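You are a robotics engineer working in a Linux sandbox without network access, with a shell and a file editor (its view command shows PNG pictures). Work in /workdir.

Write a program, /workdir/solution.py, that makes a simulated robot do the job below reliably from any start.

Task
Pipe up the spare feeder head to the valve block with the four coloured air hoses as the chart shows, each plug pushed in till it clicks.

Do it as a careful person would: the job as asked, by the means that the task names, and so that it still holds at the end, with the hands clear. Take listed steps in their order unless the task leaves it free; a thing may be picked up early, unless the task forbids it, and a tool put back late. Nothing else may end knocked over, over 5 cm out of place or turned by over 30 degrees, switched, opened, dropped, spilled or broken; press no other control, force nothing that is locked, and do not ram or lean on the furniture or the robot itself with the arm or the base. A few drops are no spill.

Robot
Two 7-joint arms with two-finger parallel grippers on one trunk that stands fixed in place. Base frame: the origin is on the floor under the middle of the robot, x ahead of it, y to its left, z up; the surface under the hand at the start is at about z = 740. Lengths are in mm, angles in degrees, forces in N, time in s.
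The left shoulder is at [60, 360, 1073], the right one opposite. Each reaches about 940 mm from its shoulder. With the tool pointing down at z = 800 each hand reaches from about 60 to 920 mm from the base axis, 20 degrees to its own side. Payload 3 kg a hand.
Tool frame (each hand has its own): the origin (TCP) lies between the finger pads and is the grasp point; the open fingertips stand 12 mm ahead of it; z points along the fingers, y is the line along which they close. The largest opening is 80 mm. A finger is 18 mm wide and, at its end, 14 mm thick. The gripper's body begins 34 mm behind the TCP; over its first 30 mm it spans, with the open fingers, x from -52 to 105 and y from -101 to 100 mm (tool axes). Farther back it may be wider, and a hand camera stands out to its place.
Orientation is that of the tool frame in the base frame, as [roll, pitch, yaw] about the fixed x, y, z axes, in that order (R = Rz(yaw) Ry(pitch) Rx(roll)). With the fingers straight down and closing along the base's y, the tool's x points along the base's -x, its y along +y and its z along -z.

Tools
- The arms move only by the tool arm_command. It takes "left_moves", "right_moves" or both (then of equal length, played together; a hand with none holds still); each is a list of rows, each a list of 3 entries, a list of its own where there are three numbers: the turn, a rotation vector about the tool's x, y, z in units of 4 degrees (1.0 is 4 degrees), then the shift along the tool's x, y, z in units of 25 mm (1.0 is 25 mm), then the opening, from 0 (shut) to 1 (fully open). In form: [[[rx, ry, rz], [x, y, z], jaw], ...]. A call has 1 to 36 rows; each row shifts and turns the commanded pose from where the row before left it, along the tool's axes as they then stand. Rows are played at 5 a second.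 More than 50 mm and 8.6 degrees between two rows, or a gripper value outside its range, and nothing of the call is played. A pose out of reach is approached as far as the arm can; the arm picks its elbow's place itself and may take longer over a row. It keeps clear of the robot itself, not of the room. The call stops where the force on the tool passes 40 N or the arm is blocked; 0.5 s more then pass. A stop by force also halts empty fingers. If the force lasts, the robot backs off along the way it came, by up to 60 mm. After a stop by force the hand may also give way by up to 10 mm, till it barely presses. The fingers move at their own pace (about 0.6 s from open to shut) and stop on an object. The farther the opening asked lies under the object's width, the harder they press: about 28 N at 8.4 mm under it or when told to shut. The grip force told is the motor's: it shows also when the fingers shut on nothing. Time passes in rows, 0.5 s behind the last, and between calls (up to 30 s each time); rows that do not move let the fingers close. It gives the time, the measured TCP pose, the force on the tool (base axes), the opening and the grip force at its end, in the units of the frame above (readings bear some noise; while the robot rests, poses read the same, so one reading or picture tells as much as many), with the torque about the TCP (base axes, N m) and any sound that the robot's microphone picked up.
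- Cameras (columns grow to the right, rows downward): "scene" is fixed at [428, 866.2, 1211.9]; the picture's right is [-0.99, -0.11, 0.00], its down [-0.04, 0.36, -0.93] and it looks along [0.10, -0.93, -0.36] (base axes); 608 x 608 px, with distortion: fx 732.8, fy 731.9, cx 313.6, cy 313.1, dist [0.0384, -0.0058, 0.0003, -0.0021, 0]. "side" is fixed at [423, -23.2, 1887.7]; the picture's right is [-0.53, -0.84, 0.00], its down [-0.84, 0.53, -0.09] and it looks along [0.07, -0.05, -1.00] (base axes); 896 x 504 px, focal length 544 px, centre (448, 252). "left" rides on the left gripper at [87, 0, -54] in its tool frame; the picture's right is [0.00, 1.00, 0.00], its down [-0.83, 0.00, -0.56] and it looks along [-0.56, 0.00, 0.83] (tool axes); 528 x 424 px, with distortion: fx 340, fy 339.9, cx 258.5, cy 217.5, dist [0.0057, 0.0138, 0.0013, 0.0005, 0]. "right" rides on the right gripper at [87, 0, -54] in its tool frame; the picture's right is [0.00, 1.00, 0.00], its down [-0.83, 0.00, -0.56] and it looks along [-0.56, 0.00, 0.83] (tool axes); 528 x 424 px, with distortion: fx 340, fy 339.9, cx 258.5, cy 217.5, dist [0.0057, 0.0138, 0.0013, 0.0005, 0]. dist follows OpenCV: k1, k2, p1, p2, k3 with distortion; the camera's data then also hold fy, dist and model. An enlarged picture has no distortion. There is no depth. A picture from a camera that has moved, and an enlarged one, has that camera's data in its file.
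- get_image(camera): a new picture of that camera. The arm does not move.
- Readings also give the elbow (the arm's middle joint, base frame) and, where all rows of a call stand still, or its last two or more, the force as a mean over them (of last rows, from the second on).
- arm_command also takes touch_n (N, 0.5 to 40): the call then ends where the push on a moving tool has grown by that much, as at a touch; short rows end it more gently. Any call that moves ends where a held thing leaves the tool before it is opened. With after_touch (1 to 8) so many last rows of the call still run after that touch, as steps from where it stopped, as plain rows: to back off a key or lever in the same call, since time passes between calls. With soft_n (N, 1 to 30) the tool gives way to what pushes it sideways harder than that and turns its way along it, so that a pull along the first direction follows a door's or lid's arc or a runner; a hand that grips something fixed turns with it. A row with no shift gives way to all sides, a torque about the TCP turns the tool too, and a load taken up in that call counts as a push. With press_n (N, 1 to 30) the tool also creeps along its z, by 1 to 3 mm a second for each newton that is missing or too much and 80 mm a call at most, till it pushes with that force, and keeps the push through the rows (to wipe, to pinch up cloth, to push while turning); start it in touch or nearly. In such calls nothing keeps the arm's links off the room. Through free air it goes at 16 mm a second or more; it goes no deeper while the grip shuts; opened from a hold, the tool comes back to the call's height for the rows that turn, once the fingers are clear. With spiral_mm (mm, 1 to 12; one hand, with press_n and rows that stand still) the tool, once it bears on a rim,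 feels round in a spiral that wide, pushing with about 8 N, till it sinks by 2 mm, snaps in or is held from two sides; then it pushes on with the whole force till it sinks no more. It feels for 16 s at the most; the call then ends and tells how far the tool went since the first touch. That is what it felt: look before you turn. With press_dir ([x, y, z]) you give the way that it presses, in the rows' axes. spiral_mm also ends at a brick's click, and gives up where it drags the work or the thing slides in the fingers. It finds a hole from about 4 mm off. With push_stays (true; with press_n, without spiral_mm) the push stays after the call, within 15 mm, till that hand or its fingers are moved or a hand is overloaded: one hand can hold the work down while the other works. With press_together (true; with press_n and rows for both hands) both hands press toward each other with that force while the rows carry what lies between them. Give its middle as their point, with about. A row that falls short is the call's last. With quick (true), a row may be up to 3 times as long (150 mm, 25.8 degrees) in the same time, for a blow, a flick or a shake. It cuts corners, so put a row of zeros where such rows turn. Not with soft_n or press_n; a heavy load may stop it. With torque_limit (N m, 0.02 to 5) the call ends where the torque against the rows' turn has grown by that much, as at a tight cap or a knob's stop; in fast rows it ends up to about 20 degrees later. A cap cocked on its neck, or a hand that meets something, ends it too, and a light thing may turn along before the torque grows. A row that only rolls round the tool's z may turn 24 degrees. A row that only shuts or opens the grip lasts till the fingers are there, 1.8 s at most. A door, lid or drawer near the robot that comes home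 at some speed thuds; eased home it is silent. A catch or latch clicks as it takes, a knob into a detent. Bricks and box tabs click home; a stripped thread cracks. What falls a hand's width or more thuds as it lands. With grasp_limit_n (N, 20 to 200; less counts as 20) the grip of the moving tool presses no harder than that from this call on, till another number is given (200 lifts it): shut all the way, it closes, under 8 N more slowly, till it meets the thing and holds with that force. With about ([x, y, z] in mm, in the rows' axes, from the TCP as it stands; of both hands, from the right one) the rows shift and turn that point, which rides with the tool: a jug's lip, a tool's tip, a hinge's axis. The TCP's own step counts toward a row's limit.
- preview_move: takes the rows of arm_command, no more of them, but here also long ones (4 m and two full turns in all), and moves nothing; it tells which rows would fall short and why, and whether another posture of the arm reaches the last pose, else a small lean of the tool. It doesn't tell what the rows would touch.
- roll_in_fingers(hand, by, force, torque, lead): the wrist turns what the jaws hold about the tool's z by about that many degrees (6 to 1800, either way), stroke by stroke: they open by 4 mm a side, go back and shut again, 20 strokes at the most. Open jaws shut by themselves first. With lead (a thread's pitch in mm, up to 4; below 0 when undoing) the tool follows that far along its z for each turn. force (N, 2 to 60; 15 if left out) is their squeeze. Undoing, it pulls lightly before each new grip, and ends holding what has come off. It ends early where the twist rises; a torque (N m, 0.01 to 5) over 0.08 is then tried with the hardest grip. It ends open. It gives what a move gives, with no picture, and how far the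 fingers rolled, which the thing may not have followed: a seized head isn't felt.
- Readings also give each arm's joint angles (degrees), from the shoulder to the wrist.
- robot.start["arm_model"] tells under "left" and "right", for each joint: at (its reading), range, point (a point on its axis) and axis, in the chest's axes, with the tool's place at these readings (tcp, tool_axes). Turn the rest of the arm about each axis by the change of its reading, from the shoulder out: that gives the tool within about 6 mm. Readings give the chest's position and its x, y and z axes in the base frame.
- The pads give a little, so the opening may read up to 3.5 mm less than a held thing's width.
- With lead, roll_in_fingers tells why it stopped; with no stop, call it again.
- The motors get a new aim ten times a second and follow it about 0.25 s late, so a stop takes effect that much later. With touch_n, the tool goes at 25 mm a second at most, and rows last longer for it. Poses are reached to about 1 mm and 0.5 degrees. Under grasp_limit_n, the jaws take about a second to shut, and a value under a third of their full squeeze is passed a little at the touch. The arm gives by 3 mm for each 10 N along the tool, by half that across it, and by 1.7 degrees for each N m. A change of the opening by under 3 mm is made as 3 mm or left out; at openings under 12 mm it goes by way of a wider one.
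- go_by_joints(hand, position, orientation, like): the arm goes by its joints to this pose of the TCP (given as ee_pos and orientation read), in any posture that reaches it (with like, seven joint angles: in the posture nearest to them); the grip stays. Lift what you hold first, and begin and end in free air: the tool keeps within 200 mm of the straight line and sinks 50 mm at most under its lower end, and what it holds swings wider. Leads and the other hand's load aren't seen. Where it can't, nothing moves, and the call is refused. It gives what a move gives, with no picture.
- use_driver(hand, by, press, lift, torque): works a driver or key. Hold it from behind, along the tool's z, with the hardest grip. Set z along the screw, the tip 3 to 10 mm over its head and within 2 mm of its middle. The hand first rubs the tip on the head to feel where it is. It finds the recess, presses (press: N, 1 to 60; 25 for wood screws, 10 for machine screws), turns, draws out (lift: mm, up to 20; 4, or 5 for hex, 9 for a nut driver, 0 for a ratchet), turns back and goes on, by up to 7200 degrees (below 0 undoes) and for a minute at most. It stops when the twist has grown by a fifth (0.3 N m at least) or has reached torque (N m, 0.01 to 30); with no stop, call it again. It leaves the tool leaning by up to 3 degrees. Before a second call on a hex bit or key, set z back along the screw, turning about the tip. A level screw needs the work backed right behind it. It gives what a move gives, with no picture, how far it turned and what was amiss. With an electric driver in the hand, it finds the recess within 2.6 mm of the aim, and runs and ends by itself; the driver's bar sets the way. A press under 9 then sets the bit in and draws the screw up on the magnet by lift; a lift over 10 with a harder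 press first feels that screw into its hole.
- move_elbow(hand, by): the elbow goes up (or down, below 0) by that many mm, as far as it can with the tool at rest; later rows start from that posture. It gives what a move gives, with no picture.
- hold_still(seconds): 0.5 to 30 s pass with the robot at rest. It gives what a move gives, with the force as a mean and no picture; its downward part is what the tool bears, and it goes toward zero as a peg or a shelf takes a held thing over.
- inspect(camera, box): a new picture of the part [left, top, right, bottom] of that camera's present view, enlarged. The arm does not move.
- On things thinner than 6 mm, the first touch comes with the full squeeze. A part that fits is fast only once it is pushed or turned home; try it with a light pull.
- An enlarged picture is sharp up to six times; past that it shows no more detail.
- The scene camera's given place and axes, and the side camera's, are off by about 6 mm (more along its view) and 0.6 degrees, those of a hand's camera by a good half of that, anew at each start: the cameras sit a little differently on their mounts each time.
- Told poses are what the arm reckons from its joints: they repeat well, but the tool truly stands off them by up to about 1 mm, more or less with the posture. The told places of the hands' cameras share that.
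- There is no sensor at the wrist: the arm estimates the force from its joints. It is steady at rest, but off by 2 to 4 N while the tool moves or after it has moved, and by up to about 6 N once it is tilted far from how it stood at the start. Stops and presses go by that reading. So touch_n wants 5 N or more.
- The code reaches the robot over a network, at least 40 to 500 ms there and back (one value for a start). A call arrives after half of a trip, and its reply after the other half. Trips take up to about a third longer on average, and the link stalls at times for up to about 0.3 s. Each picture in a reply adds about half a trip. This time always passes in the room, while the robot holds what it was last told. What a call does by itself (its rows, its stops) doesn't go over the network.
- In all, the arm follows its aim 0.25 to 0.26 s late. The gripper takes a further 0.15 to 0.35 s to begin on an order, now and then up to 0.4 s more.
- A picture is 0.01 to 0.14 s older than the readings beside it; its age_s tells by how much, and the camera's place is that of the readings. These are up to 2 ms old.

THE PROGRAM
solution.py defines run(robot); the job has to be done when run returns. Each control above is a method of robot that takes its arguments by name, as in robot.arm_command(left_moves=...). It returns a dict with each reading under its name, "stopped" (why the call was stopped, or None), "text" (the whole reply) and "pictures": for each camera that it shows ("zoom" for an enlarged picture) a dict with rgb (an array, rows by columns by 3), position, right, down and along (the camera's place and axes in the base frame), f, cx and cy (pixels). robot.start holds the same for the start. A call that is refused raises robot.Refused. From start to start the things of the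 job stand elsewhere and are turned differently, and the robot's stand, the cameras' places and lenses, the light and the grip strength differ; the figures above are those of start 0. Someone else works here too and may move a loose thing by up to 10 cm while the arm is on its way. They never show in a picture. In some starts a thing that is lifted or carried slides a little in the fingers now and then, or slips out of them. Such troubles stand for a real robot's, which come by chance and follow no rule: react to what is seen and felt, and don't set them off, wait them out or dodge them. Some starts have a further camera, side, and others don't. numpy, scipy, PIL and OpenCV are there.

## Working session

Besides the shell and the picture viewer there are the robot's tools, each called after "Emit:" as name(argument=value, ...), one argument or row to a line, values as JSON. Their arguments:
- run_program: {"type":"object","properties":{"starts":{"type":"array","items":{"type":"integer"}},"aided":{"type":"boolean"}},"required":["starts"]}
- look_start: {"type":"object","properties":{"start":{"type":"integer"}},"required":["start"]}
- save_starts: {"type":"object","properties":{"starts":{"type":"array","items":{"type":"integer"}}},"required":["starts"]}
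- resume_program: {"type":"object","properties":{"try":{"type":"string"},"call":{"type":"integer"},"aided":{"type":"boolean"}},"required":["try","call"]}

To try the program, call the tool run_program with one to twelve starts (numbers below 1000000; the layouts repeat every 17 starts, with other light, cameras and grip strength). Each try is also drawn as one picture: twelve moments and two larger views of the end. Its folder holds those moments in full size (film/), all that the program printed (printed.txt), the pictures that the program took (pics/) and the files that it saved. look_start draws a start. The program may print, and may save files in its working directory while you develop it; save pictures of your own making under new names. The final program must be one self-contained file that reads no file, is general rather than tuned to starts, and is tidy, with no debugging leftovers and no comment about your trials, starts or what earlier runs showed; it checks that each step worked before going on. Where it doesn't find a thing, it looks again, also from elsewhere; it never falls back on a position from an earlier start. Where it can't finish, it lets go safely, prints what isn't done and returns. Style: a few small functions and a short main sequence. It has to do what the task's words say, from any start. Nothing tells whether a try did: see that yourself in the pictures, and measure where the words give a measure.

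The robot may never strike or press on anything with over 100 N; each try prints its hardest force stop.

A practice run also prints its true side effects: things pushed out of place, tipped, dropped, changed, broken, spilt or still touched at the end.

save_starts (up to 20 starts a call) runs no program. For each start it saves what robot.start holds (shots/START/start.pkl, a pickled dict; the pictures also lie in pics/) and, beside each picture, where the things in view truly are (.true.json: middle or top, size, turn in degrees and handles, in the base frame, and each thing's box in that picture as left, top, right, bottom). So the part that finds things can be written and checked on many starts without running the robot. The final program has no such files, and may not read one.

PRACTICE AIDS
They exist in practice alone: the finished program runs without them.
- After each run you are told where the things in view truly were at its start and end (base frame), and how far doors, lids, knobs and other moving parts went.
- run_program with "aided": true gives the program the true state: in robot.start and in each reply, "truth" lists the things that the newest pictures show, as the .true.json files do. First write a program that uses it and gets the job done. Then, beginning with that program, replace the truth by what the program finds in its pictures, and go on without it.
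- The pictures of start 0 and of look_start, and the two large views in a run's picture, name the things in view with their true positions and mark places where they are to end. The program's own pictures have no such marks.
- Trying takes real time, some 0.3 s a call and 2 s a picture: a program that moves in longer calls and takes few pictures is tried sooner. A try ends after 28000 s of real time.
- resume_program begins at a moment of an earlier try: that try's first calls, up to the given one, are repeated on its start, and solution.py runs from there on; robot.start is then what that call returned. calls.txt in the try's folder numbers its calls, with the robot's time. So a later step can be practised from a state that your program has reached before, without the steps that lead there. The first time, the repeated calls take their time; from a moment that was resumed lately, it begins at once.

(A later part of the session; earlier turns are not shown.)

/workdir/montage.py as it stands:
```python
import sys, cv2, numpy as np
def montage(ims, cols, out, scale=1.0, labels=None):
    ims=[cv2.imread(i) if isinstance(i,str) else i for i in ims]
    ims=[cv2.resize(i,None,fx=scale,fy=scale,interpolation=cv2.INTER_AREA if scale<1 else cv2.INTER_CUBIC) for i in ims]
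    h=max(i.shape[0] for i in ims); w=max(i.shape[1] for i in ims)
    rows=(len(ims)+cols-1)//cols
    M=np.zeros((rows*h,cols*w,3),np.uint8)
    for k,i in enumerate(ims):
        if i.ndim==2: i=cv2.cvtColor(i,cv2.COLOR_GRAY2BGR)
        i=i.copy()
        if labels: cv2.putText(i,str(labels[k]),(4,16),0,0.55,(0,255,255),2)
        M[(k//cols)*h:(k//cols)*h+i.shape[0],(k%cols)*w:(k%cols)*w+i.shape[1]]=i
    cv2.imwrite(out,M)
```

```bash
cd /workdir; cat > base.py <<'E'
import numpy as np, cv2, pickle, time, os
from scipy.spatial.transform import Rotation as Rot

def pose_of(r, hand):
    return np.array(r[hand+'_ee_pos'],float), Rot.from_euler('xyz', r[hand+'_orientation'], degrees=True).as_matrix()

def tool_rot(yaw, tilt=0.0, roll=0.0):
    base=np.diag([-1.,1.,-1.])
    return Rot.from_euler('z',yaw,degrees=True).as_matrix()@Rot.from_euler('x',roll,degrees=True).as_matrix()@Rot.from_euler('y',-tilt,degrees=True).as_matrix()@base

def rows_to(p0,R0,p1,R1,jaw,step=40.,turn=7.,n=None):
    rv=Rot.from_matrix(R0.T@R1).as_rotvec()
    if n is None: n=int(max(1,np.ceil(np.linalg.norm(p1-p0)/step),np.ceil(np.degrees(np.linalg.norm(rv))/turn)))
    rows=[];R=R0
    for i in range(n):
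        rows.append([(np.degrees(rv)/n/4).tolist(),(R.T@(p1-p0)/n/25).tolist(),jaw])
        R=R@Rot.from_rotvec(rv/n).as_matrix()
    return rows

class Bot:
    def __init__(s,robot):
        s.robot=robot; s.r=robot.start; s.jaw={'left':1.,'right':1.}; s.log=[]
    def go(s,hand,p,R,jaw=None,step=40.,turn=7.,**kw):
        if jaw is not None: s.jaw[hand]=jaw
        p0,R0=pose_of(s.r,hand)
        rows=rows_to(p0,R0,np.array(p,float),R,s.jaw[hand],step,turn)
        t=time.time()
        for i in range(0,len(rows),36):
            s.r=s.robot.arm_command(**{hand+'_moves':rows[i:i+36]},**kw)
        p1,R1=pose_of(s.r,hand)
        print(hand,'t',s.r['time'],'err',np.round(p1-p,1),np.round(np.degrees(Rot.from_matrix(R1@R.T).as_rotvec()),2),'F',s.r[hand+'_contact_force'],'open',s.r[hand+'_opening'],s.r['stopped'],list(s.r['pictures']),'wall',round(time.time()-t,1))
        return s.r
E
cat base.py > solution.py; cat >> solution.py <<'E'

def run(robot):
    print(os.getcwd(), os.listdir('.'), os.path.exists('/workdir/base.py'))
    b=Bot(robot)
    r=b.go('left',[560,60,950],tool_rot(-15,0))
    print(r['text'])
    t=time.time();r=robot.get_image(camera='left');print(r['text'],time.time()-t, r.keys())
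    b.go('left',[560,90,880],tool_rot(-15,30))
    robot.get_image(camera='left')
    t=time.time();r=robot.inspect(camera='left',box=[130,130,400,346]);print(r['text'],time.time()-t,{k:v for k,v in r['pictures']['zoom'].items() if k!='rgb'},r['pictures']['zoom']['rgb'].shape)
    b.go('left',[520,-120,880],tool_rot(-15,30))
    robot.get_image(camera='left')
    robot.inspect(camera='left',box=[130,130,400,346])
    b.go('left',[560,60,830],tool_rot(-15,0))
    robot.get_image(camera='left')
    robot.inspect(camera='left',box=[130,130,400,346])
    robot.inspect(camera='scene',box=[60,200,360,500])
    robot.inspect(camera='scene',box=[60,20,460,420])
E
```

```text
(no output)
```

Emit:
run_program(
  starts=[0],
  aided=true,
)

```text
start 0: the program ran to its end; ended at 9 s after 13 calls; force stops 0; side effects: none; picture: runs/002_start0/film.png
truly, at the start (base frame, mm): red air hose middle [479.0, -89.0, 743.0]; red hose plug middle [600.0, -83.0, 747.0], turned -109.0 degrees; red hose plug middle [570.0, -168.0, 747.0], turned -109.0 degrees; blue air hose middle [529.0, 296.0, 743.0]; blue hose plug middle [636.0, 241.0, 747.0], turned -139.0 degrees; blue hose plug middle [567.0, 182.0, 747.0], turned -139.0 degrees; yellow air hose middle [460.0, 48.0, 743.0]; yellow hose plug middle [579.0, 62.0, 747.0], turned -105.0 degrees; yellow hose plug middle [556.0, -25.0, 747.0], turned -105.0 degrees; green air hose middle [392.0, -397.0, 743.0]; green hose plug middle [495.0, -333.0, 747.0], turned -80.0 degrees; green hose plug middle [510.0, -422.0, 747.0], turned -80.0 degrees
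truly, at the end (base frame, mm): red air hose middle [479.0, -89.0, 743.0]; red hose plug middle [600.0, -83.0, 747.0], turned -109.0 degrees; red hose plug middle [570.0, -168.0, 747.0], turned -109.0 degrees; blue air hose middle [529.0, 296.0, 743.0]; blue hose plug middle [636.0, 241.0, 747.0], turned -139.0 degrees; blue hose plug middle [567.0, 182.0, 747.0], turned -139.0 degrees; yellow air hose middle [460.0, 48.0, 743.0]; yellow hose plug middle [579.0, 62.0, 747.0], turned -105.0 degrees; yellow hose plug middle [556.0, -25.0, 747.0], turned -105.0 degrees; green air hose middle [392.0, -397.0, 743.0]; green hose plug middle [495.0, -333.0, 747.0], turned -80.0 degrees; green hose plug middle [510.0, -422.0, 747.0], turned -80.0 degrees; hose chart middle [866.0, -222.0, 913.0], turned -117.0 degrees
/workdir/runs/002_start0 ['.link', 'solution.py', 'printed.txt', 'pics'] True
left t 1.9 err [-0.3 -0.2  0.6] [ 0.14 -0.25 -0.2 ] F [2.7, 1.6, 1.9] open 80.0 None [] wall 1.0
time: 1.9
left_ee_pos: [559.7, 59.8, 950.6]
left_orientation: [179.8, 0.2, 164.8]
left_contact_force: [2.7, 1.6, 1.9]
left_wrist_torque: [-0.12, 0.31, 0.02]
left_opening: 80.0
left_finger_force: 0.1
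left_joint angles: [18.3, 14.6, 13.2, 118.8, -4.9, 46.9, 19.2]
left_elbow: [204.0, 293.1, 1358.1]
right_ee_pos: [441.6, -295.1, 1141.8]
right_orientation: [180.0, 0.0, -179.9]
right_contact_force: [1.2, 0.8, 0.5]
right_wrist_torque: [-0.11, 0.27, 0.04]
right_opening: 80.0
right_finger_force: 0.1
right_joint angles: [3.8, -31.0, 4.9, 138.6, 2.6, 72.4, 7.2]
right_elbow: [-32.9, -358.9, 1386.1]
left joints allow a turn about the tool's z of: [260.0, -100.0]
chest position: [-0.1, 0.3, 1073.1]
chest axes: [[1.0, 0.0, 0.0001], [0.0, 1.0, -0.0002], [-0.0001, 0.0002, 1.0]]
taken 0.6057271957397461 dict_keys(['stopped', 'text', 'taken', 'truth', 'pictures'])
left t 3.9 err [-0.1 -0.4  0.2] [-0.28 -0.03 -0.05] F [-0.2, 1.3, 2.8] open 80.0 None [] wall 0.9
1.96 times; it has an f, cx and cy of its own 0.5031538009643555 {'position': array([461.7, 116.4, 882.5]), 'right': array([ 0.2603,  0.9655, -0.0037]), 'down': array([ 0.4195, -0.1096,  0.9011]), 'along': array([ 0.8696, -0.2362, -0.4335]), 'f': 665.8, 'cx': 251.4, 'cy': 172.6, 'age_s': 0.025} (425, 528, 3)
left t 6.2 err [ 0.9 -1.2 -0.5] [0.19 0.36 0.45] F [1.1, 1.2, 3.0] open 80.0 None [] wall 1.0
left t 8.3 err [ 0.   0.9 -0.7] [-0.51  0.03 -0.4 ] F [1.2, 0.9, 2.6] open 80.0 None [] wall 0.8
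```

```bash
cd /workdir; ls -R runs/002_start0; cat runs/002_start0/calls.txt; python3 -c "
from montage import *
import glob
f=sorted(glob.glob('runs/002_start0/pics/*.png'));print(f)
f=[x for x in f if '000_' not in x]
montage(f,3,'v/a.png',1.0,[x[-14:] for x in f])"
```

```text
runs/002_start0:
calls.txt
film
film.png
pics
printed.txt
solution.py

runs/002_start0/film:
00_0s.png
01_0s.png
02_0s.png
03_6s.png
04_6s.png
05_6s.png
06_6s.png
07_6s.png
08_6s.png
09_9s.png
10_9s.png
11_9s.png

runs/002_start0/pics:
000_left.json
000_left.png
000_right.json
000_right.png
000_scene.json
000_scene.png
000_side.json
000_side.png
002_left.json
002_left.png
004_left.json
004_left.png
005_zoom.json
005_zoom.png
008_left.json
008_left.png
009_zoom.json
009_zoom.png
011_left.json
011_left.png
012_zoom.json
012_zoom.png
013_zoom.json
013_zoom.png
014_zoom.json
014_zoom.png
1 1.9 s arm_command
2 2.1 s get_image
3 3.9 s arm_command
4 4.0 s get_image
5 4.3 s inspect
6 6.2 s arm_command
7 6.4 s get_image
8 6.6 s inspect
9 8.3 s arm_command
10 8.5 s get_image
11 8.7 s inspect
12 9.0 s inspect
13 9.3 s inspect
['runs/002_start0/pics/000_left.png', 'runs/002_start0/pics/000_right.png', 'runs/002_start0/pics/000_scene.png', 'runs/002_start0/pics/000_side.png', 'runs/002_start0/pics/002_left.png', 'runs/002_start0/pics/004_left.png', 'runs/002_start0/pics/005_zoom.png', 'runs/002_start0/pics/008_left.png', 'runs/002_start0/pics/009_zoom.png', 'runs/002_start0/pics/011_left.png', 'runs/002_start0/pics/012_zoom.png', 'runs/002_start0/pics/013_zoom.png', 'runs/002_start0/pics/014_zoom.png']
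```

View /workdir/v/a.png

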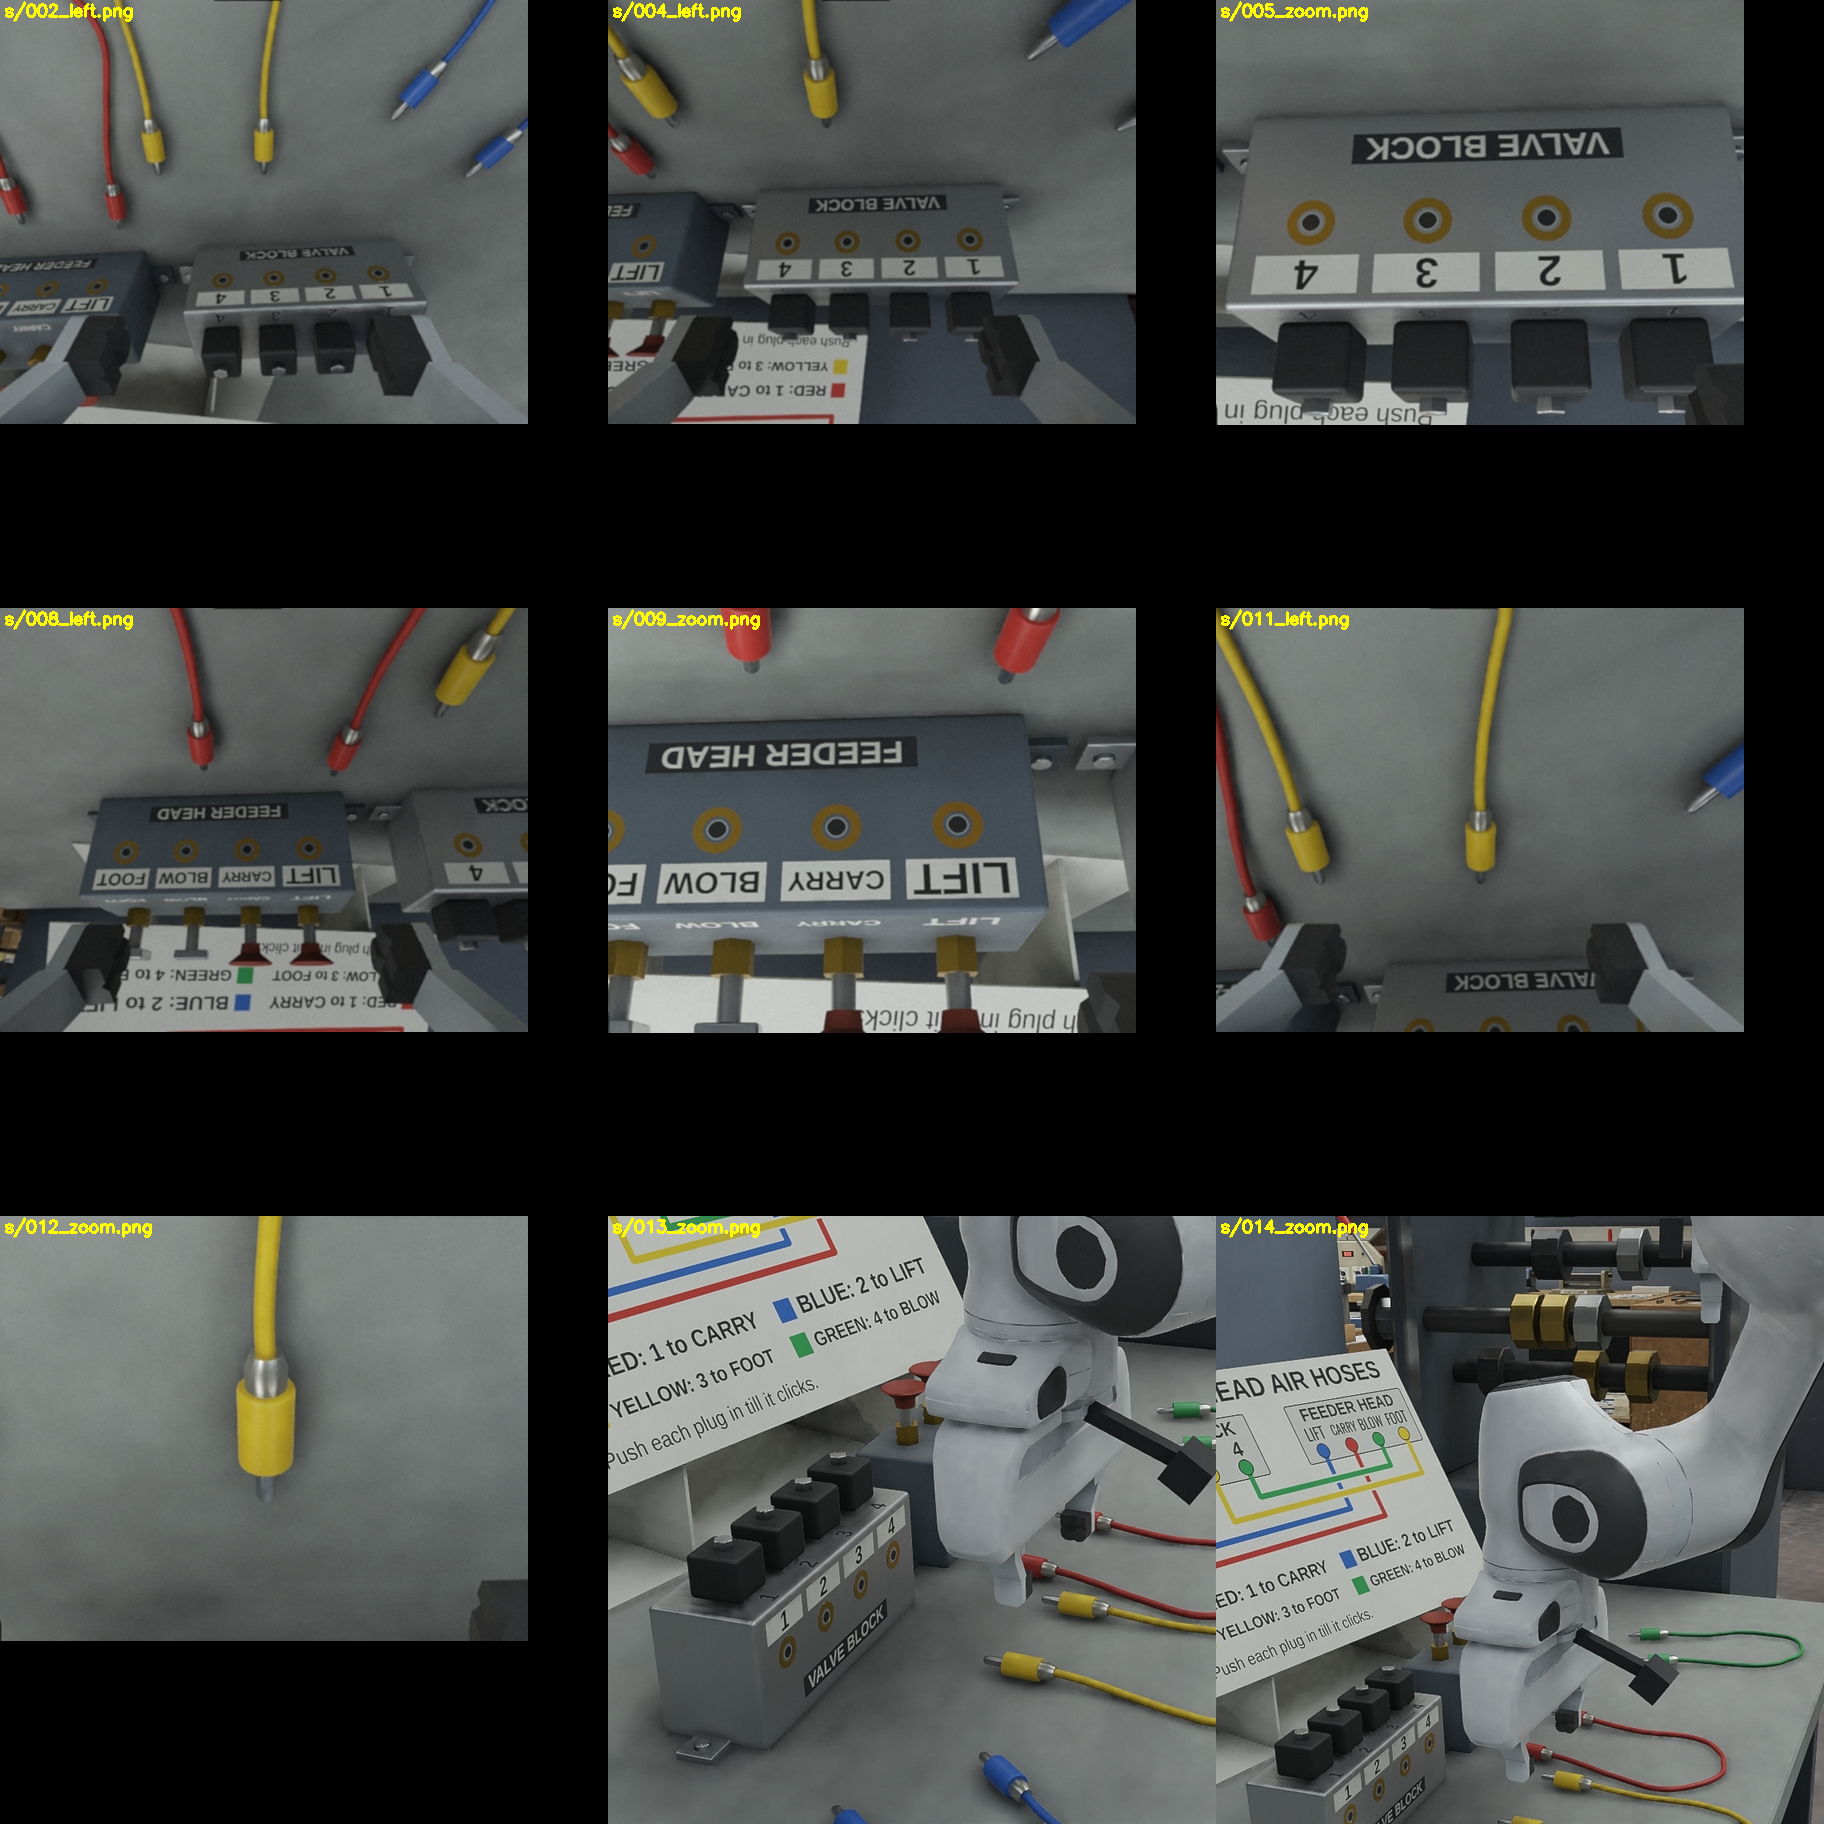

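```bash
cd /workdir; cat > geo.py <<'E'
import json, numpy as np, cv2
def load(path):
    c=json.load(open(path+'.json'))
    c={k:(np.array(v) if isinstance(v,list) else v) for k,v in c.items()}
    c['rgb']=cv2.imread(path+'.png')[:,:,::-1].copy()
    return c
def K(c): return np.array([[c['f'],0,c['cx']],[0,c.get('fy',c['f']),c['cy']],[0,0,1.]])
def ray(c,uv):
    n=cv2.undistortPoints(np.array(uv,float).reshape(-1,1,2),K(c),np.array(c.get('dist',np.zeros(5)),float)).reshape(-1,2)
    d=n[:,:1]*c['right']+n[:,1:]*c['down']+c['along']
    return (d/np.linalg.norm(d,axis=1,keepdims=True)).squeeze()
def proj(c,P):
    Q=(np.array(P,float).reshape(-1,3)-c['position'])@np.array([c['right'],c['down'],c['along']]).T
    return cv2.projectPoints(Q,np.zeros(3),np.zeros(3),K(c),np.array(c.get('dist',np.zeros(5)),float))[0].reshape(-1,2).squeeze()
def tri(obs):
    A=np.zeros((3,3));b=np.zeros(3)
    for c,uv in obs:
        d=ray(c,uv);M=np.eye(3)-np.outer(d,d);A+=M;b+=M@c['position']
    P=np.linalg.solve(A,b)
    return P,[np.linalg.norm(np.cross(P-c['position'],ray(c,uv))) for c,uv in obs]
def onplane(c,uv,p,n):
    d=ray(c,uv);n=np.array(n,float)
    return c['position']+d*((np.array(p)-c['position'])@n/(d@n))[...,None] if d.ndim>1 else c['position']+d*((np.array(p)-c['position'])@n/(d@n))
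E
python3 -c "
from geo import *
np.set_printoptions(precision=1,suppress=True)
d='runs/002_start0/pics/'
a=load(d+'002_left');z=load(d+'005_zoom');f=load(d+'004_left');z2=load(d+'009_zoom');g=load(d+'008_left')
S=[]
for u,v in zip([(378,273),(326,275),(274,277.5),(222,280)],[(451.5,215),(330.5,217.5),(211.5,220),(94.5,222)]):
    P,e=tri([(a,u),(z,v)]);S.append(P);print(P,e)
S=np.array(S);print(np.linalg.norm(np.diff(S,axis=0),axis=1))
t=S[3]-S[0];t/=np.linalg.norm(t);n=np.cross([0,0,1],t);print(t,n)
def loc(P): return np.array([(P-S[0])@t,(P-S[0])@n,P[2]])
for nm,uv in dict(bl=(38,120),br=(513,103),tl=(12,305),ring_l=(426,215),ring_r=(477,215),hole_l=(442,215),hole_r=(461,215),grey_l=(439,215),lab_a=(403,250),lab_b=(518,288)).items():
    print(nm,loc(onplane(z,uv,S[0],n)))
for u,v in zip([(89,285),(47,288)],[(349.5,216),(228,219)]):
    P,e=tri([(a,u),(z2,v)]);print(P,loc(P),e)
for u,v in [((220,371),(792-608,334)),((279,371),(849-608,335)),((203,365),(770-608,330))]:
    P,e=tri([(a,u),(f,v)]);print('top',loc(P),e)
y=load(d+'012_zoom');c=load(d+'011_left')
for nm,uv in dict(tip=(265,285),sl=(237,200),sr=(295,200),f1=(238,250),b1=(237,172),hose_l=(255,80),hose_r=(278,80)).items():
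    print(nm,onplane(y,uv,(0,0,747.5),(0,0,1)))
"

```

```text
[699.3 127.8 790.5] [np.float64(0.034337472382507256), np.float64(0.03433747238243857)]
[689.7  84.7 790.9] [np.float64(0.09961830117760942), np.float64(0.09961830117764617)]
[681.2  41.1 790.7] [np.float64(0.3486782910280573), np.float64(0.3486782910281382)]
[673.   -3.2 790.2] [np.float64(0.7175638070083763), np.float64(0.7175638070083238)]
[44.2 44.4 45. ]
[-0.2 -1.  -0. ] [ 1.  -0.2  0. ]
bl [161.5  -0.  744.9]
br [-29.6   0.  743.7]
tl [159.6   0.  821.8]
ring_l [  9.2  -0.  790.3]
ring_r [ -9.2  -0.  790.7]
hole_l [  3.4   0.  790.4]
hole_r [ -3.4   0.  790.6]
grey_l [  4.5   0.  790.4]
lab_a [ 18.7   0.  803.6]
lab_b [-19.3   0.  818.2]
[ 645.8 -116.6  791.8] [250.1  -4.3 791.8] [np.float64(0.020377112385188287), np.float64(0.020377112385159758)]
[ 643.7 -160.6  787.8] [293.7   2.4 787.8] [np.float64(1.6919907031155306), np.float64(1.6919907031153465)]
top [135.   40.8 849.6] [np.float64(0.7829421200761137), np.float64(0.7829421200761413)]
top [ 89.5  41.5 850.7] [np.float64(0.5067618149110745), np.float64(0.5067618149111243)]
top [149.   33.9 847.7] [np.float64(0.5193237911700461), np.float64(0.5193237911700553)]
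tip [602.9  53.  747.5]
sl [572.5  53.6 747.5]
sr [576.3  67.8 747.5]
f1 [588.6  49.3 747.5]
b1 [564.3  56.  747.5]
hose_l [541.3  66.8 747.5]
hose_r [542.6  71.8 747.5]
```

```bash
cd /workdir; cat base.py > solution.py; cat >> solution.py <<'E'

def dirv(y): return np.array([np.cos(np.radians(y)),np.sin(np.radians(y)),0])
def proj(c,P):
    q=np.array(P,float)-c['position']; return np.array([c['cx']+c['f']*(q@c['right'])/(q@c['along']),c['cy']+c['f']*(q@c['down'])/(q@c['along'])])
def zoom(robot,cam,P,w):
    c=robot.start['pictures'][cam]
    u=proj(c,P); robot.inspect(camera=cam,box=[int(u[0]-w),int(u[1]-w),int(u[0]+w),int(u[1]+w)])
def run(robot):
    b=Bot(robot); up=np.array([0,0,1.])
    T=22
    P=np.array([579,62,747.5]); R=tool_rot(-15,T)
    b.go('left',P+up*70,R,jaw=0.45)
    robot.get_image(camera='left')
    b.go('left',P+up*9,R,step=15,touch_n=8)
    robot.get_image(camera='left'); zoom(robot,'scene',P,110)
    r=b.go('left',P+up*9,R,jaw=0.0)
    print(r['text'])
    robot.get_image(camera='left')
    b.go('left',P+up*52,R,step=15)
    robot.get_image(camera='left'); zoom(robot,'scene',P+up*30,110)
    S=np.array([681.2,41.1,790]); n=dirv(-11.5); R=tool_rot(-11.5,T)
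    b.go('left',S-n*35+up*9,R,step=15)
    r=robot.get_image(camera='left'); print(r['truth']);zoom(robot,'scene',S-n*30,60)
    r=b.go('left',S-n*5+up*9,R,step=3,touch_n=25)
    print(r['text'])
    r=robot.get_image(camera='left'); print(r['truth']);zoom(robot,'scene',S-n*30,60)
    p,R=pose_of(b.r,'left')
    b.go('left',p,R,jaw=0.35)
    b.go('left',p-n*25+up*60,R,step=15)
    b.go('left',p-n*100+up*160,tool_rot(-11,0))
    r=robot.get_image(camera='left'); print(r['truth']);zoom(robot,'scene',S-n*60,150)
E
```

```text
(no output)
```

Emit:
run_program(
  starts=[0],
  aided=true,
)

```text
start 0: the program ran to its end; ended at 20 s after 21 calls; force stops 0; side effects: none; picture: runs/003_start0/film.png
truly, at the start (base frame, mm): red air hose middle [479.0, -89.0, 743.0]; red hose plug middle [600.0, -83.0, 747.0], turned -109.0 degrees; red hose plug middle [570.0, -168.0, 747.0], turned -109.0 degrees; blue air hose middle [529.0, 296.0, 743.0]; blue hose plug middle [636.0, 241.0, 747.0], turned -139.0 degrees; blue hose plug middle [567.0, 182.0, 747.0], turned -139.0 degrees; yellow air hose middle [460.0, 48.0, 743.0]; yellow hose plug middle [579.0, 62.0, 747.0], turned -105.0 degrees; yellow hose plug middle [556.0, -25.0, 747.0], turned -105.0 degrees; green air hose middle [392.0, -397.0, 743.0]; green hose plug middle [495.0, -333.0, 747.0], turned -80.0 degrees; green hose plug middle [510.0, -422.0, 747.0], turned -80.0 degrees
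truly, at the end (base frame, mm): red air hose middle [479.0, -89.0, 743.0]; red hose plug middle [600.0, -83.0, 747.0], turned -109.0 degrees; red hose plug middle [570.0, -168.0, 747.0], turned -109.0 degrees; blue air hose middle [529.0, 296.0, 743.0]; blue hose plug middle [636.0, 241.0, 747.0], turned -139.0 degrees; blue hose plug middle [567.0, 182.0, 747.0], turned -139.0 degrees; yellow air hose middle [530.0, 53.0, 756.0]; yellow hose plug middle [672.0, 45.0, 790.0], turned -101.0 degrees; yellow hose plug middle [572.0, -55.0, 747.0], turned -128.0 degrees; green air hose middle [392.0, -397.0, 743.0]; green hose plug middle [495.0, -333.0, 747.0], turned -80.0 degrees; green hose plug middle [510.0, -422.0, 747.0], turned -80.0 degrees; hose chart middle [866.0, -222.0, 913.0], turned -117.0 degrees
0, 755.0]}, {'name': 'hose chart', 'centre': [866.0, -222.0, 913.0], 'size': [420.0, 193.0, 345.0], 'yaw': -117.0, 'tilt': 0, 'foot_top_z': [740.0, 1085.0]}]
left t 16.5 err [0.4 0.2 0. ] [-0.02 -0.1  -0.1 ] F [-0.4, 1.1, 2.8] open 27.6 None [] wall 1.3
left t 18.2 err [ 4.8 -2.1 -0.1] [-0.04 -0.2  -0.1 ] F [-1.6, 0.6, 2.9] open 27.6 None [] wall 0.9
left t 19.6 err [-0.7 -0.3 -0.4] [-0.29 -0.45 -0.2 ] F [2.8, 1.1, 2.0] open 27.6 None [] wall 0.6
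[{'name': 'red air hose', 'centre': [479.0, -89.0, 743.0], 'corners': [[422.0, -114.0, 742.0], [549.0, -160.0, 747.0], [578.0, -76.0, 747.0], [449.0, -31.0, 742.0]], 'top_z': 747.0}, {'name': 'red hose plug', 'centre': [600.0, -83.0, 747.0], 'size': [15.0, 15.0, 49.0], 'yaw': -109.0, 'tilt': 90, 'foot_top_z': [740.0, 755.0]}, {'name': 'red hose plug', 'centre': [570.0, -168.0, 747.0], 'size': [15.0, 15.0, 49.0], 'yaw': -109.0, 'tilt': 90, 'foot_top_z': [740.0, 755.0]}, {'name': 'blue air hose', 'centre': [529.0, 296.0, 743.0], 'corners': [[468.0, 309.0, 742.0], [553.0, 199.0, 747.0], [621.0, 258.0, 747.0], [513.0, 364.0, 742.0]], 'top_z': 747.0}, {'name': 'blue hose plug', 'centre': [636.0, 241.0, 747.0], 'size': [15.0, 15.0, 49.0], 'yaw': -139.0, 'tilt': 90, 'foot_top_z': [740.0, 755.0]}, {'name': 'blue hose plug', 'centre': [567.0, 182.0, 747.0], 'size': [15.0, 15.0, 49.0], 'yaw': -139.0, 'tilt': 90, 'foot_top_z': [740.0, 755.0]}, {'name': 'yellow air hose', 'centre': [530.0, 53.0, 756.0], 'corners': [[461.0, 48.0, 743.0], [554.0, -41.0, 747.0], [650.0, 49.0, 789.0], [501.0, 106.0, 751.0]], 'top_z': 789.0}, {'name': 'yellow hose plug', 'centre': [672.0, 45.0, 790.0], 'size': [15.0, 15.0, 49.0], 'yaw': -101.0, 'tilt': 91, 'foot_top_z': [782.0, 798.0]}, {'name': 'yellow hose plug', 'centre': [572.0, -55.0, 747.0], 'size': [15.0, 15.0, 49.0], 'yaw': -128.0, 'tilt': 90, 'foot_top_z': [739.0, 756.0]}, {'name': 'green air hose', 'centre': [392.0, -397.0, 743.0], 'corners': [[333.0, -373.0, 742.0], [338.0, -441.0, 742.0], [488.0, -426.0, 747.0], [472.0, -337.0, 747.0]], 'top_z': 747.0}, {'name': 'green hose plug', 'centre': [495.0, -333.0, 747.0], 'size': [15.0, 15.0, 49.0], 'yaw': -80.0, 'tilt': 90, 'foot_top_z': [740.0, 755.0]}, {'name': 'green hose plug', 'centre': [510.0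, -422.0, 747.0], 'size': [15.0, 15.0, 49.0], 'yaw': -80.0, 'tilt': 90, 'foot_top_z': [740.0, 755.0]}, {'name': 'hose chart', 'centre': [866.0, -222.0, 913.0], 'size': [420.0, 193.0, 345.0], 'yaw': -117.0, 'tilt': 0, 'foot_top_z': [740.0, 1085.0]}]
```

```bash
cd /workdir; grep -v "^\[{" runs/003_start0/printed.txt | grep -v "^right\|^chest"; cat > show.py <<'E'
import sys,glob
from montage import *
d=sys.argv[1]; cols=int(sys.argv[2]); sc=float(sys.argv[3])
f=sorted(glob.glob(f'runs/{d}*/pics/*.png'))
f=[x for x in f if '000_' not in x.split('/')[-1]]
if len(sys.argv)>4:
    ids=[]
    for a in sys.argv[4:]:
        if '-' in a: lo,hi=a.split('-'); ids+=list(range(int(lo),int(hi)+1))
        else: ids.append(int(a))
    f=[x for x in f if int(x.split('/')[-1].split('_')[0]) in ids]
ims=[cv2.imread(x) for x in f]
ims=[cv2.resize(i,None,fx=min(528/i.shape[1],424/i.shape[0]),fy=min(528/i.shape[1],424/i.shape[0]),interpolation=cv2.INTER_AREA) for i in ims]
montage(ims,cols,'v/a.png',sc,[x.split('/')[-1][:-4] for x in f])
E
python3 show.py 003 4 0.8
```

```text
left t 2.3 err [ 0.  -0.4  0.6] [-0.23 -0.15  0.12] F [0.9, 1.8, 4.3] open 36.1 None [] wall 1.0
left t 5.7 err [ 0.2  0.4 -1. ] [0.29 0.02 0.11] F [1.9, -0.4, 3.8] open 36.1 None [] wall 1.3
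left t 7.6 err [ 0.1 -0.2  0.6] [-0.29 -0.02 -0.21] F [1.7, -0.3, 2.8] open 13.8 None [] wall 0.9
time: 7.6
left_ee_pos: [579.1, 61.8, 757.1]
left_orientation: [-179.7, 22.1, 164.9]
left_contact_force: [1.7, -0.3, 2.8]
left_wrist_torque: [-0.01, 0.18, 0.22]
left_opening: 13.8
left_finger_force: 27.7
left_joint angles: [39.5, 39.5, -13.0, 124.6, -27.6, -5.5, 43.8]
left_elbow: [275.1, 207.0, 1266.1]
left joints allow a turn about the tool's z of: [290.0, -160.0]
left t 9.1 err [ 0.2  0.  -0.2] [ 0.19  0.36 -0.26] F [0.1, -0.9, 1.7] open 13.8 None [] wall 1.6
left t 11.4 err [-0.  -0.1  0. ] [ 0.03 -0.31  0.14] F [0.1, 0.1, 2.2] open 13.8 None [] wall 2.1
left t 14.5 err [-5.1  3.   0.6] [0.1  0.49 0.5 ] F [-16.6, 9.5, 7.6] open 13.8 None [] wall 3.7
time: 14.5
left_ee_pos: [671.2, 45.1, 799.6]
left_orientation: [180.0, 21.5, 169.0]
left_contact_force: [-16.6, 9.5, 7.6]
left_wrist_torque: [-0.18, 0.16, 0.0]
left_opening: 13.8
left_finger_force: 28.1
left_joint angles: [28.5, 41.6, -2.8, 107.9, -22.0, 10.6, 36.8]
left_elbow: [300.2, 233.9, 1255.0]
left joints allow a turn about the tool's z of: [270.0, -140.0]
left t 16.5 err [0.4 0.2 0. ] [-0.02 -0.1  -0.1 ] F [-0.4, 1.1, 2.8] open 27.6 None [] wall 1.3
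left t 18.2 err [ 4.8 -2.1 -0.1] [-0.04 -0.2  -0.1 ] F [-1.6, 0.6, 2.9] open 27.6 None [] wall 0.9
left t 19.6 err [-0.7 -0.3 -0.4] [-0.29 -0.45 -0.2 ] F [2.8, 1.1, 2.0] open 27.6 None [] wall 0.6
```

View /workdir/v/a.png

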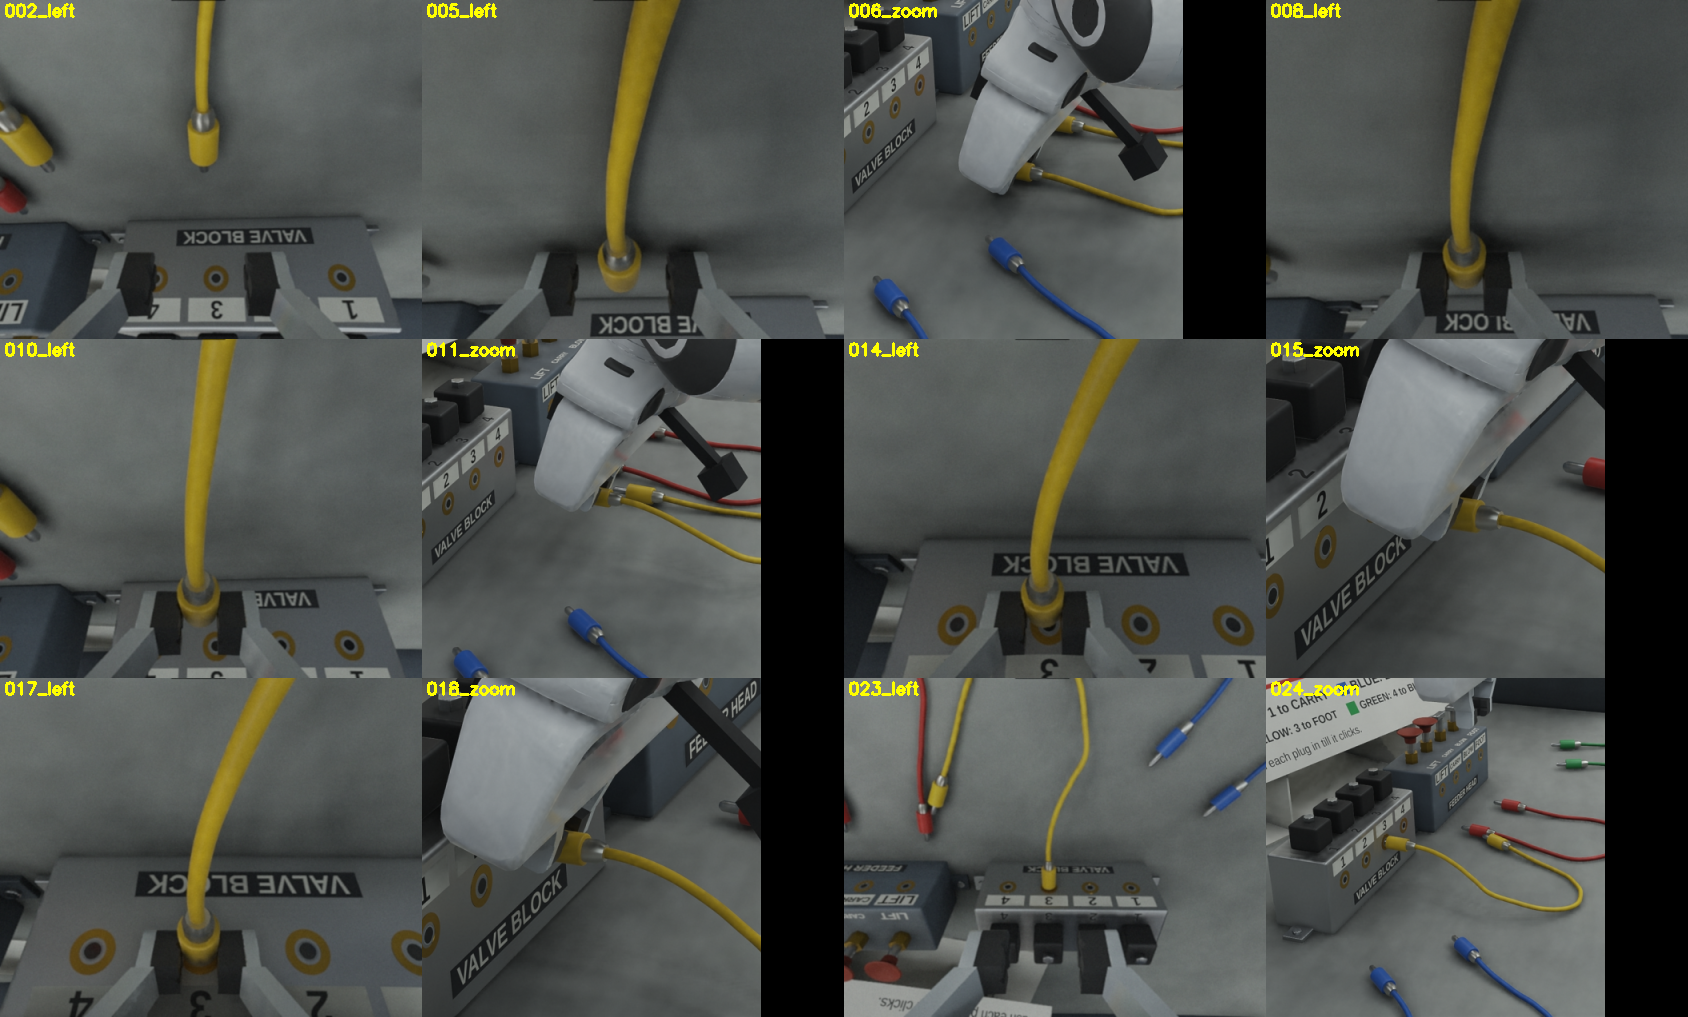

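```bash
cd /workdir; cat runs/003_start0/calls.txt | tr '\n' ';'; cat base.py > solution.py; cat >> solution.py <<'E'

def dirv(y): return np.array([np.cos(np.radians(y)),np.sin(np.radians(y)),0])
def short(r): return ' | '.join(l for l in r['text'].split('\n') if not l.startswith(('right','chest','left_joint','left_elbow','left joints')))
def run(robot):
    b=Bot(robot); up=np.array([0,0,1.])
    n=dirv(-11.5)
    p,R=pose_of(b.r,'left')
    d=R.T@n
    for k in range(22):
        r=robot.arm_command(left_moves=[[[0,0,0],(d*(1.5 if k>2 else 3)/25).tolist(),0]]+[[[0,0,0],[0,0,0],0]]*2)
        q,_=pose_of(r,'left')
        print(k,round((q-p)@n,1),round(np.array(r['left_contact_force'])@n,1),short(r),[k for k in r if not k.startswith(('left','right','chest'))])
        if r['stopped'] or np.array(r['left_contact_force'])@n<-33: break
    r=robot.get_image(camera='left'); print([t for t in r['truth'] if t['name']=='yellow hose plug'])
    for k in range(16):
        r=robot.arm_command(left_moves=[[[0,0,0],(-d*1.5/25).tolist(),0]]+[[[0,0,0],[0,0,0],0]]*2)
        q,_=pose_of(r,'left')
        print(k,round((q-p)@n,1),round(np.array(r['left_contact_force'])@n,1),short(r))
E
```

```text
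1 2.3 s arm_command;2 2.4 s get_image;3 5.7 s arm_command;4 5.8 s get_image;5 6.1 s inspect;6 7.6 s arm_command;7 7.8 s get_image;8 9.1 s arm_command;9 9.3 s get_image;10 9.6 s inspect;11 11.4 s arm_command;12 11.5 s get_image;13 11.8 s inspect;14 14.5 s arm_command;15 14.7 s get_image;16 15.0 s inspect;17 16.5 s arm_command;18 18.2 s arm_command;19 19.6 s arm_command;20 19.8 s get_image;21 20.0 s inspect;
```

Emit:
resume_program(
  try="003_start0",
  call=13,
  aided=true,
)

```text
start 0: the program ran to its end; ended at 59 s after 38 calls; force stops 0; side effects: ah yellow hose a is still touched; picture: runs/004_start0/film.png
truly, at the start (base frame, mm): red air hose middle [479.0, -89.0, 743.0]; red hose plug middle [600.0, -83.0, 747.0], turned -109.0 degrees; red hose plug middle [570.0, -168.0, 747.0], turned -109.0 degrees; blue air hose middle [529.0, 296.0, 743.0]; blue hose plug middle [636.0, 241.0, 747.0], turned -139.0 degrees; blue hose plug middle [567.0, 182.0, 747.0], turned -139.0 degrees; yellow air hose middle [460.0, 48.0, 743.0]; yellow hose plug middle [579.0, 62.0, 747.0], turned -105.0 degrees; yellow hose plug middle [556.0, -25.0, 747.0], turned -105.0 degrees; green air hose middle [392.0, -397.0, 743.0]; green hose plug middle [495.0, -333.0, 747.0], turned -80.0 degrees; green hose plug middle [510.0, -422.0, 747.0], turned -80.0 degrees
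truly, at the end (base frame, mm): red air hose middle [479.0, -89.0, 743.0]; red hose plug middle [600.0, -83.0, 747.0], turned -109.0 degrees; red hose plug middle [570.0, -168.0, 747.0], turned -109.0 degrees; blue air hose middle [529.0, 296.0, 743.0]; blue hose plug middle [636.0, 241.0, 747.0], turned -139.0 degrees; blue hose plug middle [567.0, 182.0, 747.0], turned -139.0 degrees; yellow air hose middle [524.0, 55.0, 756.0]; yellow hose plug middle [659.0, 46.0, 790.0], turned -102.0 degrees; yellow hose plug middle [572.0, -55.0, 748.0], turned -129.0 degrees; green air hose middle [392.0, -397.0, 743.0]; green hose plug middle [495.0, -333.0, 747.0], turned -80.0 degrees; green hose plug middle [510.0, -422.0, 747.0], turned -80.0 degrees; hose chart middle [866.0, -222.0, 913.0], turned -117.0 degrees
] | left_mean force: [-0.78, 4.46, 4.26] | left_wrist_torque: [0.07, 0.23, 0.21] | left_opening: 13.8 | left_finger_force: 27.7
7 24.8 2.3 time: 48.9 | left_ee_pos: [671.7, 44.8, 799.4] | left_orientation: [179.8, 22.3, 168.6] | left_contact_force: [2.9, 2.5, 2.9] | left_mean force: [2.88, 2.24, 3.08] | left_wrist_torque: [0.1, 0.17, 0.23] | left_opening: 13.8 | left_finger_force: 27.9
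8 24.8 7.6 time: 50.2 | left_ee_pos: [671.7, 44.8, 799.4] | left_orientation: [179.9, 22.4, 168.7] | left_contact_force: [8.1, 1.6, 2.0] | left_mean force: [7.98, 1.33, 1.87] | left_wrist_torque: [0.07, 0.16, 0.23] | left_opening: 13.8 | left_finger_force: 28.3
9 24.7 10.2 time: 51.4 | left_ee_pos: [671.6, 44.8, 799.3] | left_orientation: [179.9, 22.5, 168.8] | left_contact_force: [10.6, 0.7, 1.0] | left_mean force: [10.75, 0.77, 1.21] | left_wrist_torque: [0.1, 0.19, 0.15] | left_opening: 13.8 | left_finger_force: 27.9
10 24.2 15.9 time: 52.7 | left_ee_pos: [671.2, 45.1, 799.5] | left_orientation: [-180.0, 22.6, 168.8] | left_contact_force: [15.9, -1.4, -0.4] | left_mean force: [15.74, -1.53, -0.27] | left_wrist_torque: [0.08, 0.15, 0.2] | left_opening: 13.8 | left_finger_force: 28.0
11 19.9 5.6 time: 54.0 | left_ee_pos: [667.0, 46.1, 799.5] | left_orientation: [179.9, 22.4, 168.8] | left_contact_force: [6.2, 2.5, 3.3] | left_mean force: [7.26, 2.31, 2.75] | left_wrist_torque: [0.14, 0.26, 0.11] | left_opening: 13.8 | left_finger_force: 28.1
12 17.6 3.9 time: 55.2 | left_ee_pos: [664.7, 46.4, 799.4] | left_orientation: [179.9, 22.4, 168.7] | left_contact_force: [4.5, 2.7, 1.8] | left_mean force: [4.68, 3.03, 2.22] | left_wrist_torque: [0.1, 0.25, 0.21] | left_opening: 13.8 | left_finger_force: 27.7
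13 15.3 1.5 time: 56.5 | left_ee_pos: [662.3, 46.4, 799.5] | left_orientation: [179.8, 22.3, 168.7] | left_contact_force: [2.2, 3.3, 0.4] | left_mean force: [2.79, 3.74, 0.89] | left_wrist_torque: [0.14, 0.27, 0.14] | left_opening: 13.8 | left_finger_force: 28.1
14 13.7 0.1 time: 57.7 | left_ee_pos: [660.5, 45.1, 799.5] | left_orientation: [179.9, 22.3, 168.6] | left_contact_force: [0.3, 1.1, 1.4] | left_mean force: [-0.05, 1.17, 1.58] | left_wrist_torque: [0.08, 0.17, 0.1] | left_opening: 13.8 | left_finger_force: 27.4
15 11.8 1.9 time: 59.0 | left_ee_pos: [658.7, 46.2, 799.3] | left_orientation: [179.9, 22.3, 168.6] | left_contact_force: [1.9, -0.1, 2.8] | left_mean force: [1.73, 0.02, 2.97] | left_wrist_torque: [0.08, 0.33, 0.09] | left_opening: 13.8 | left_finger_force: 28.3
```

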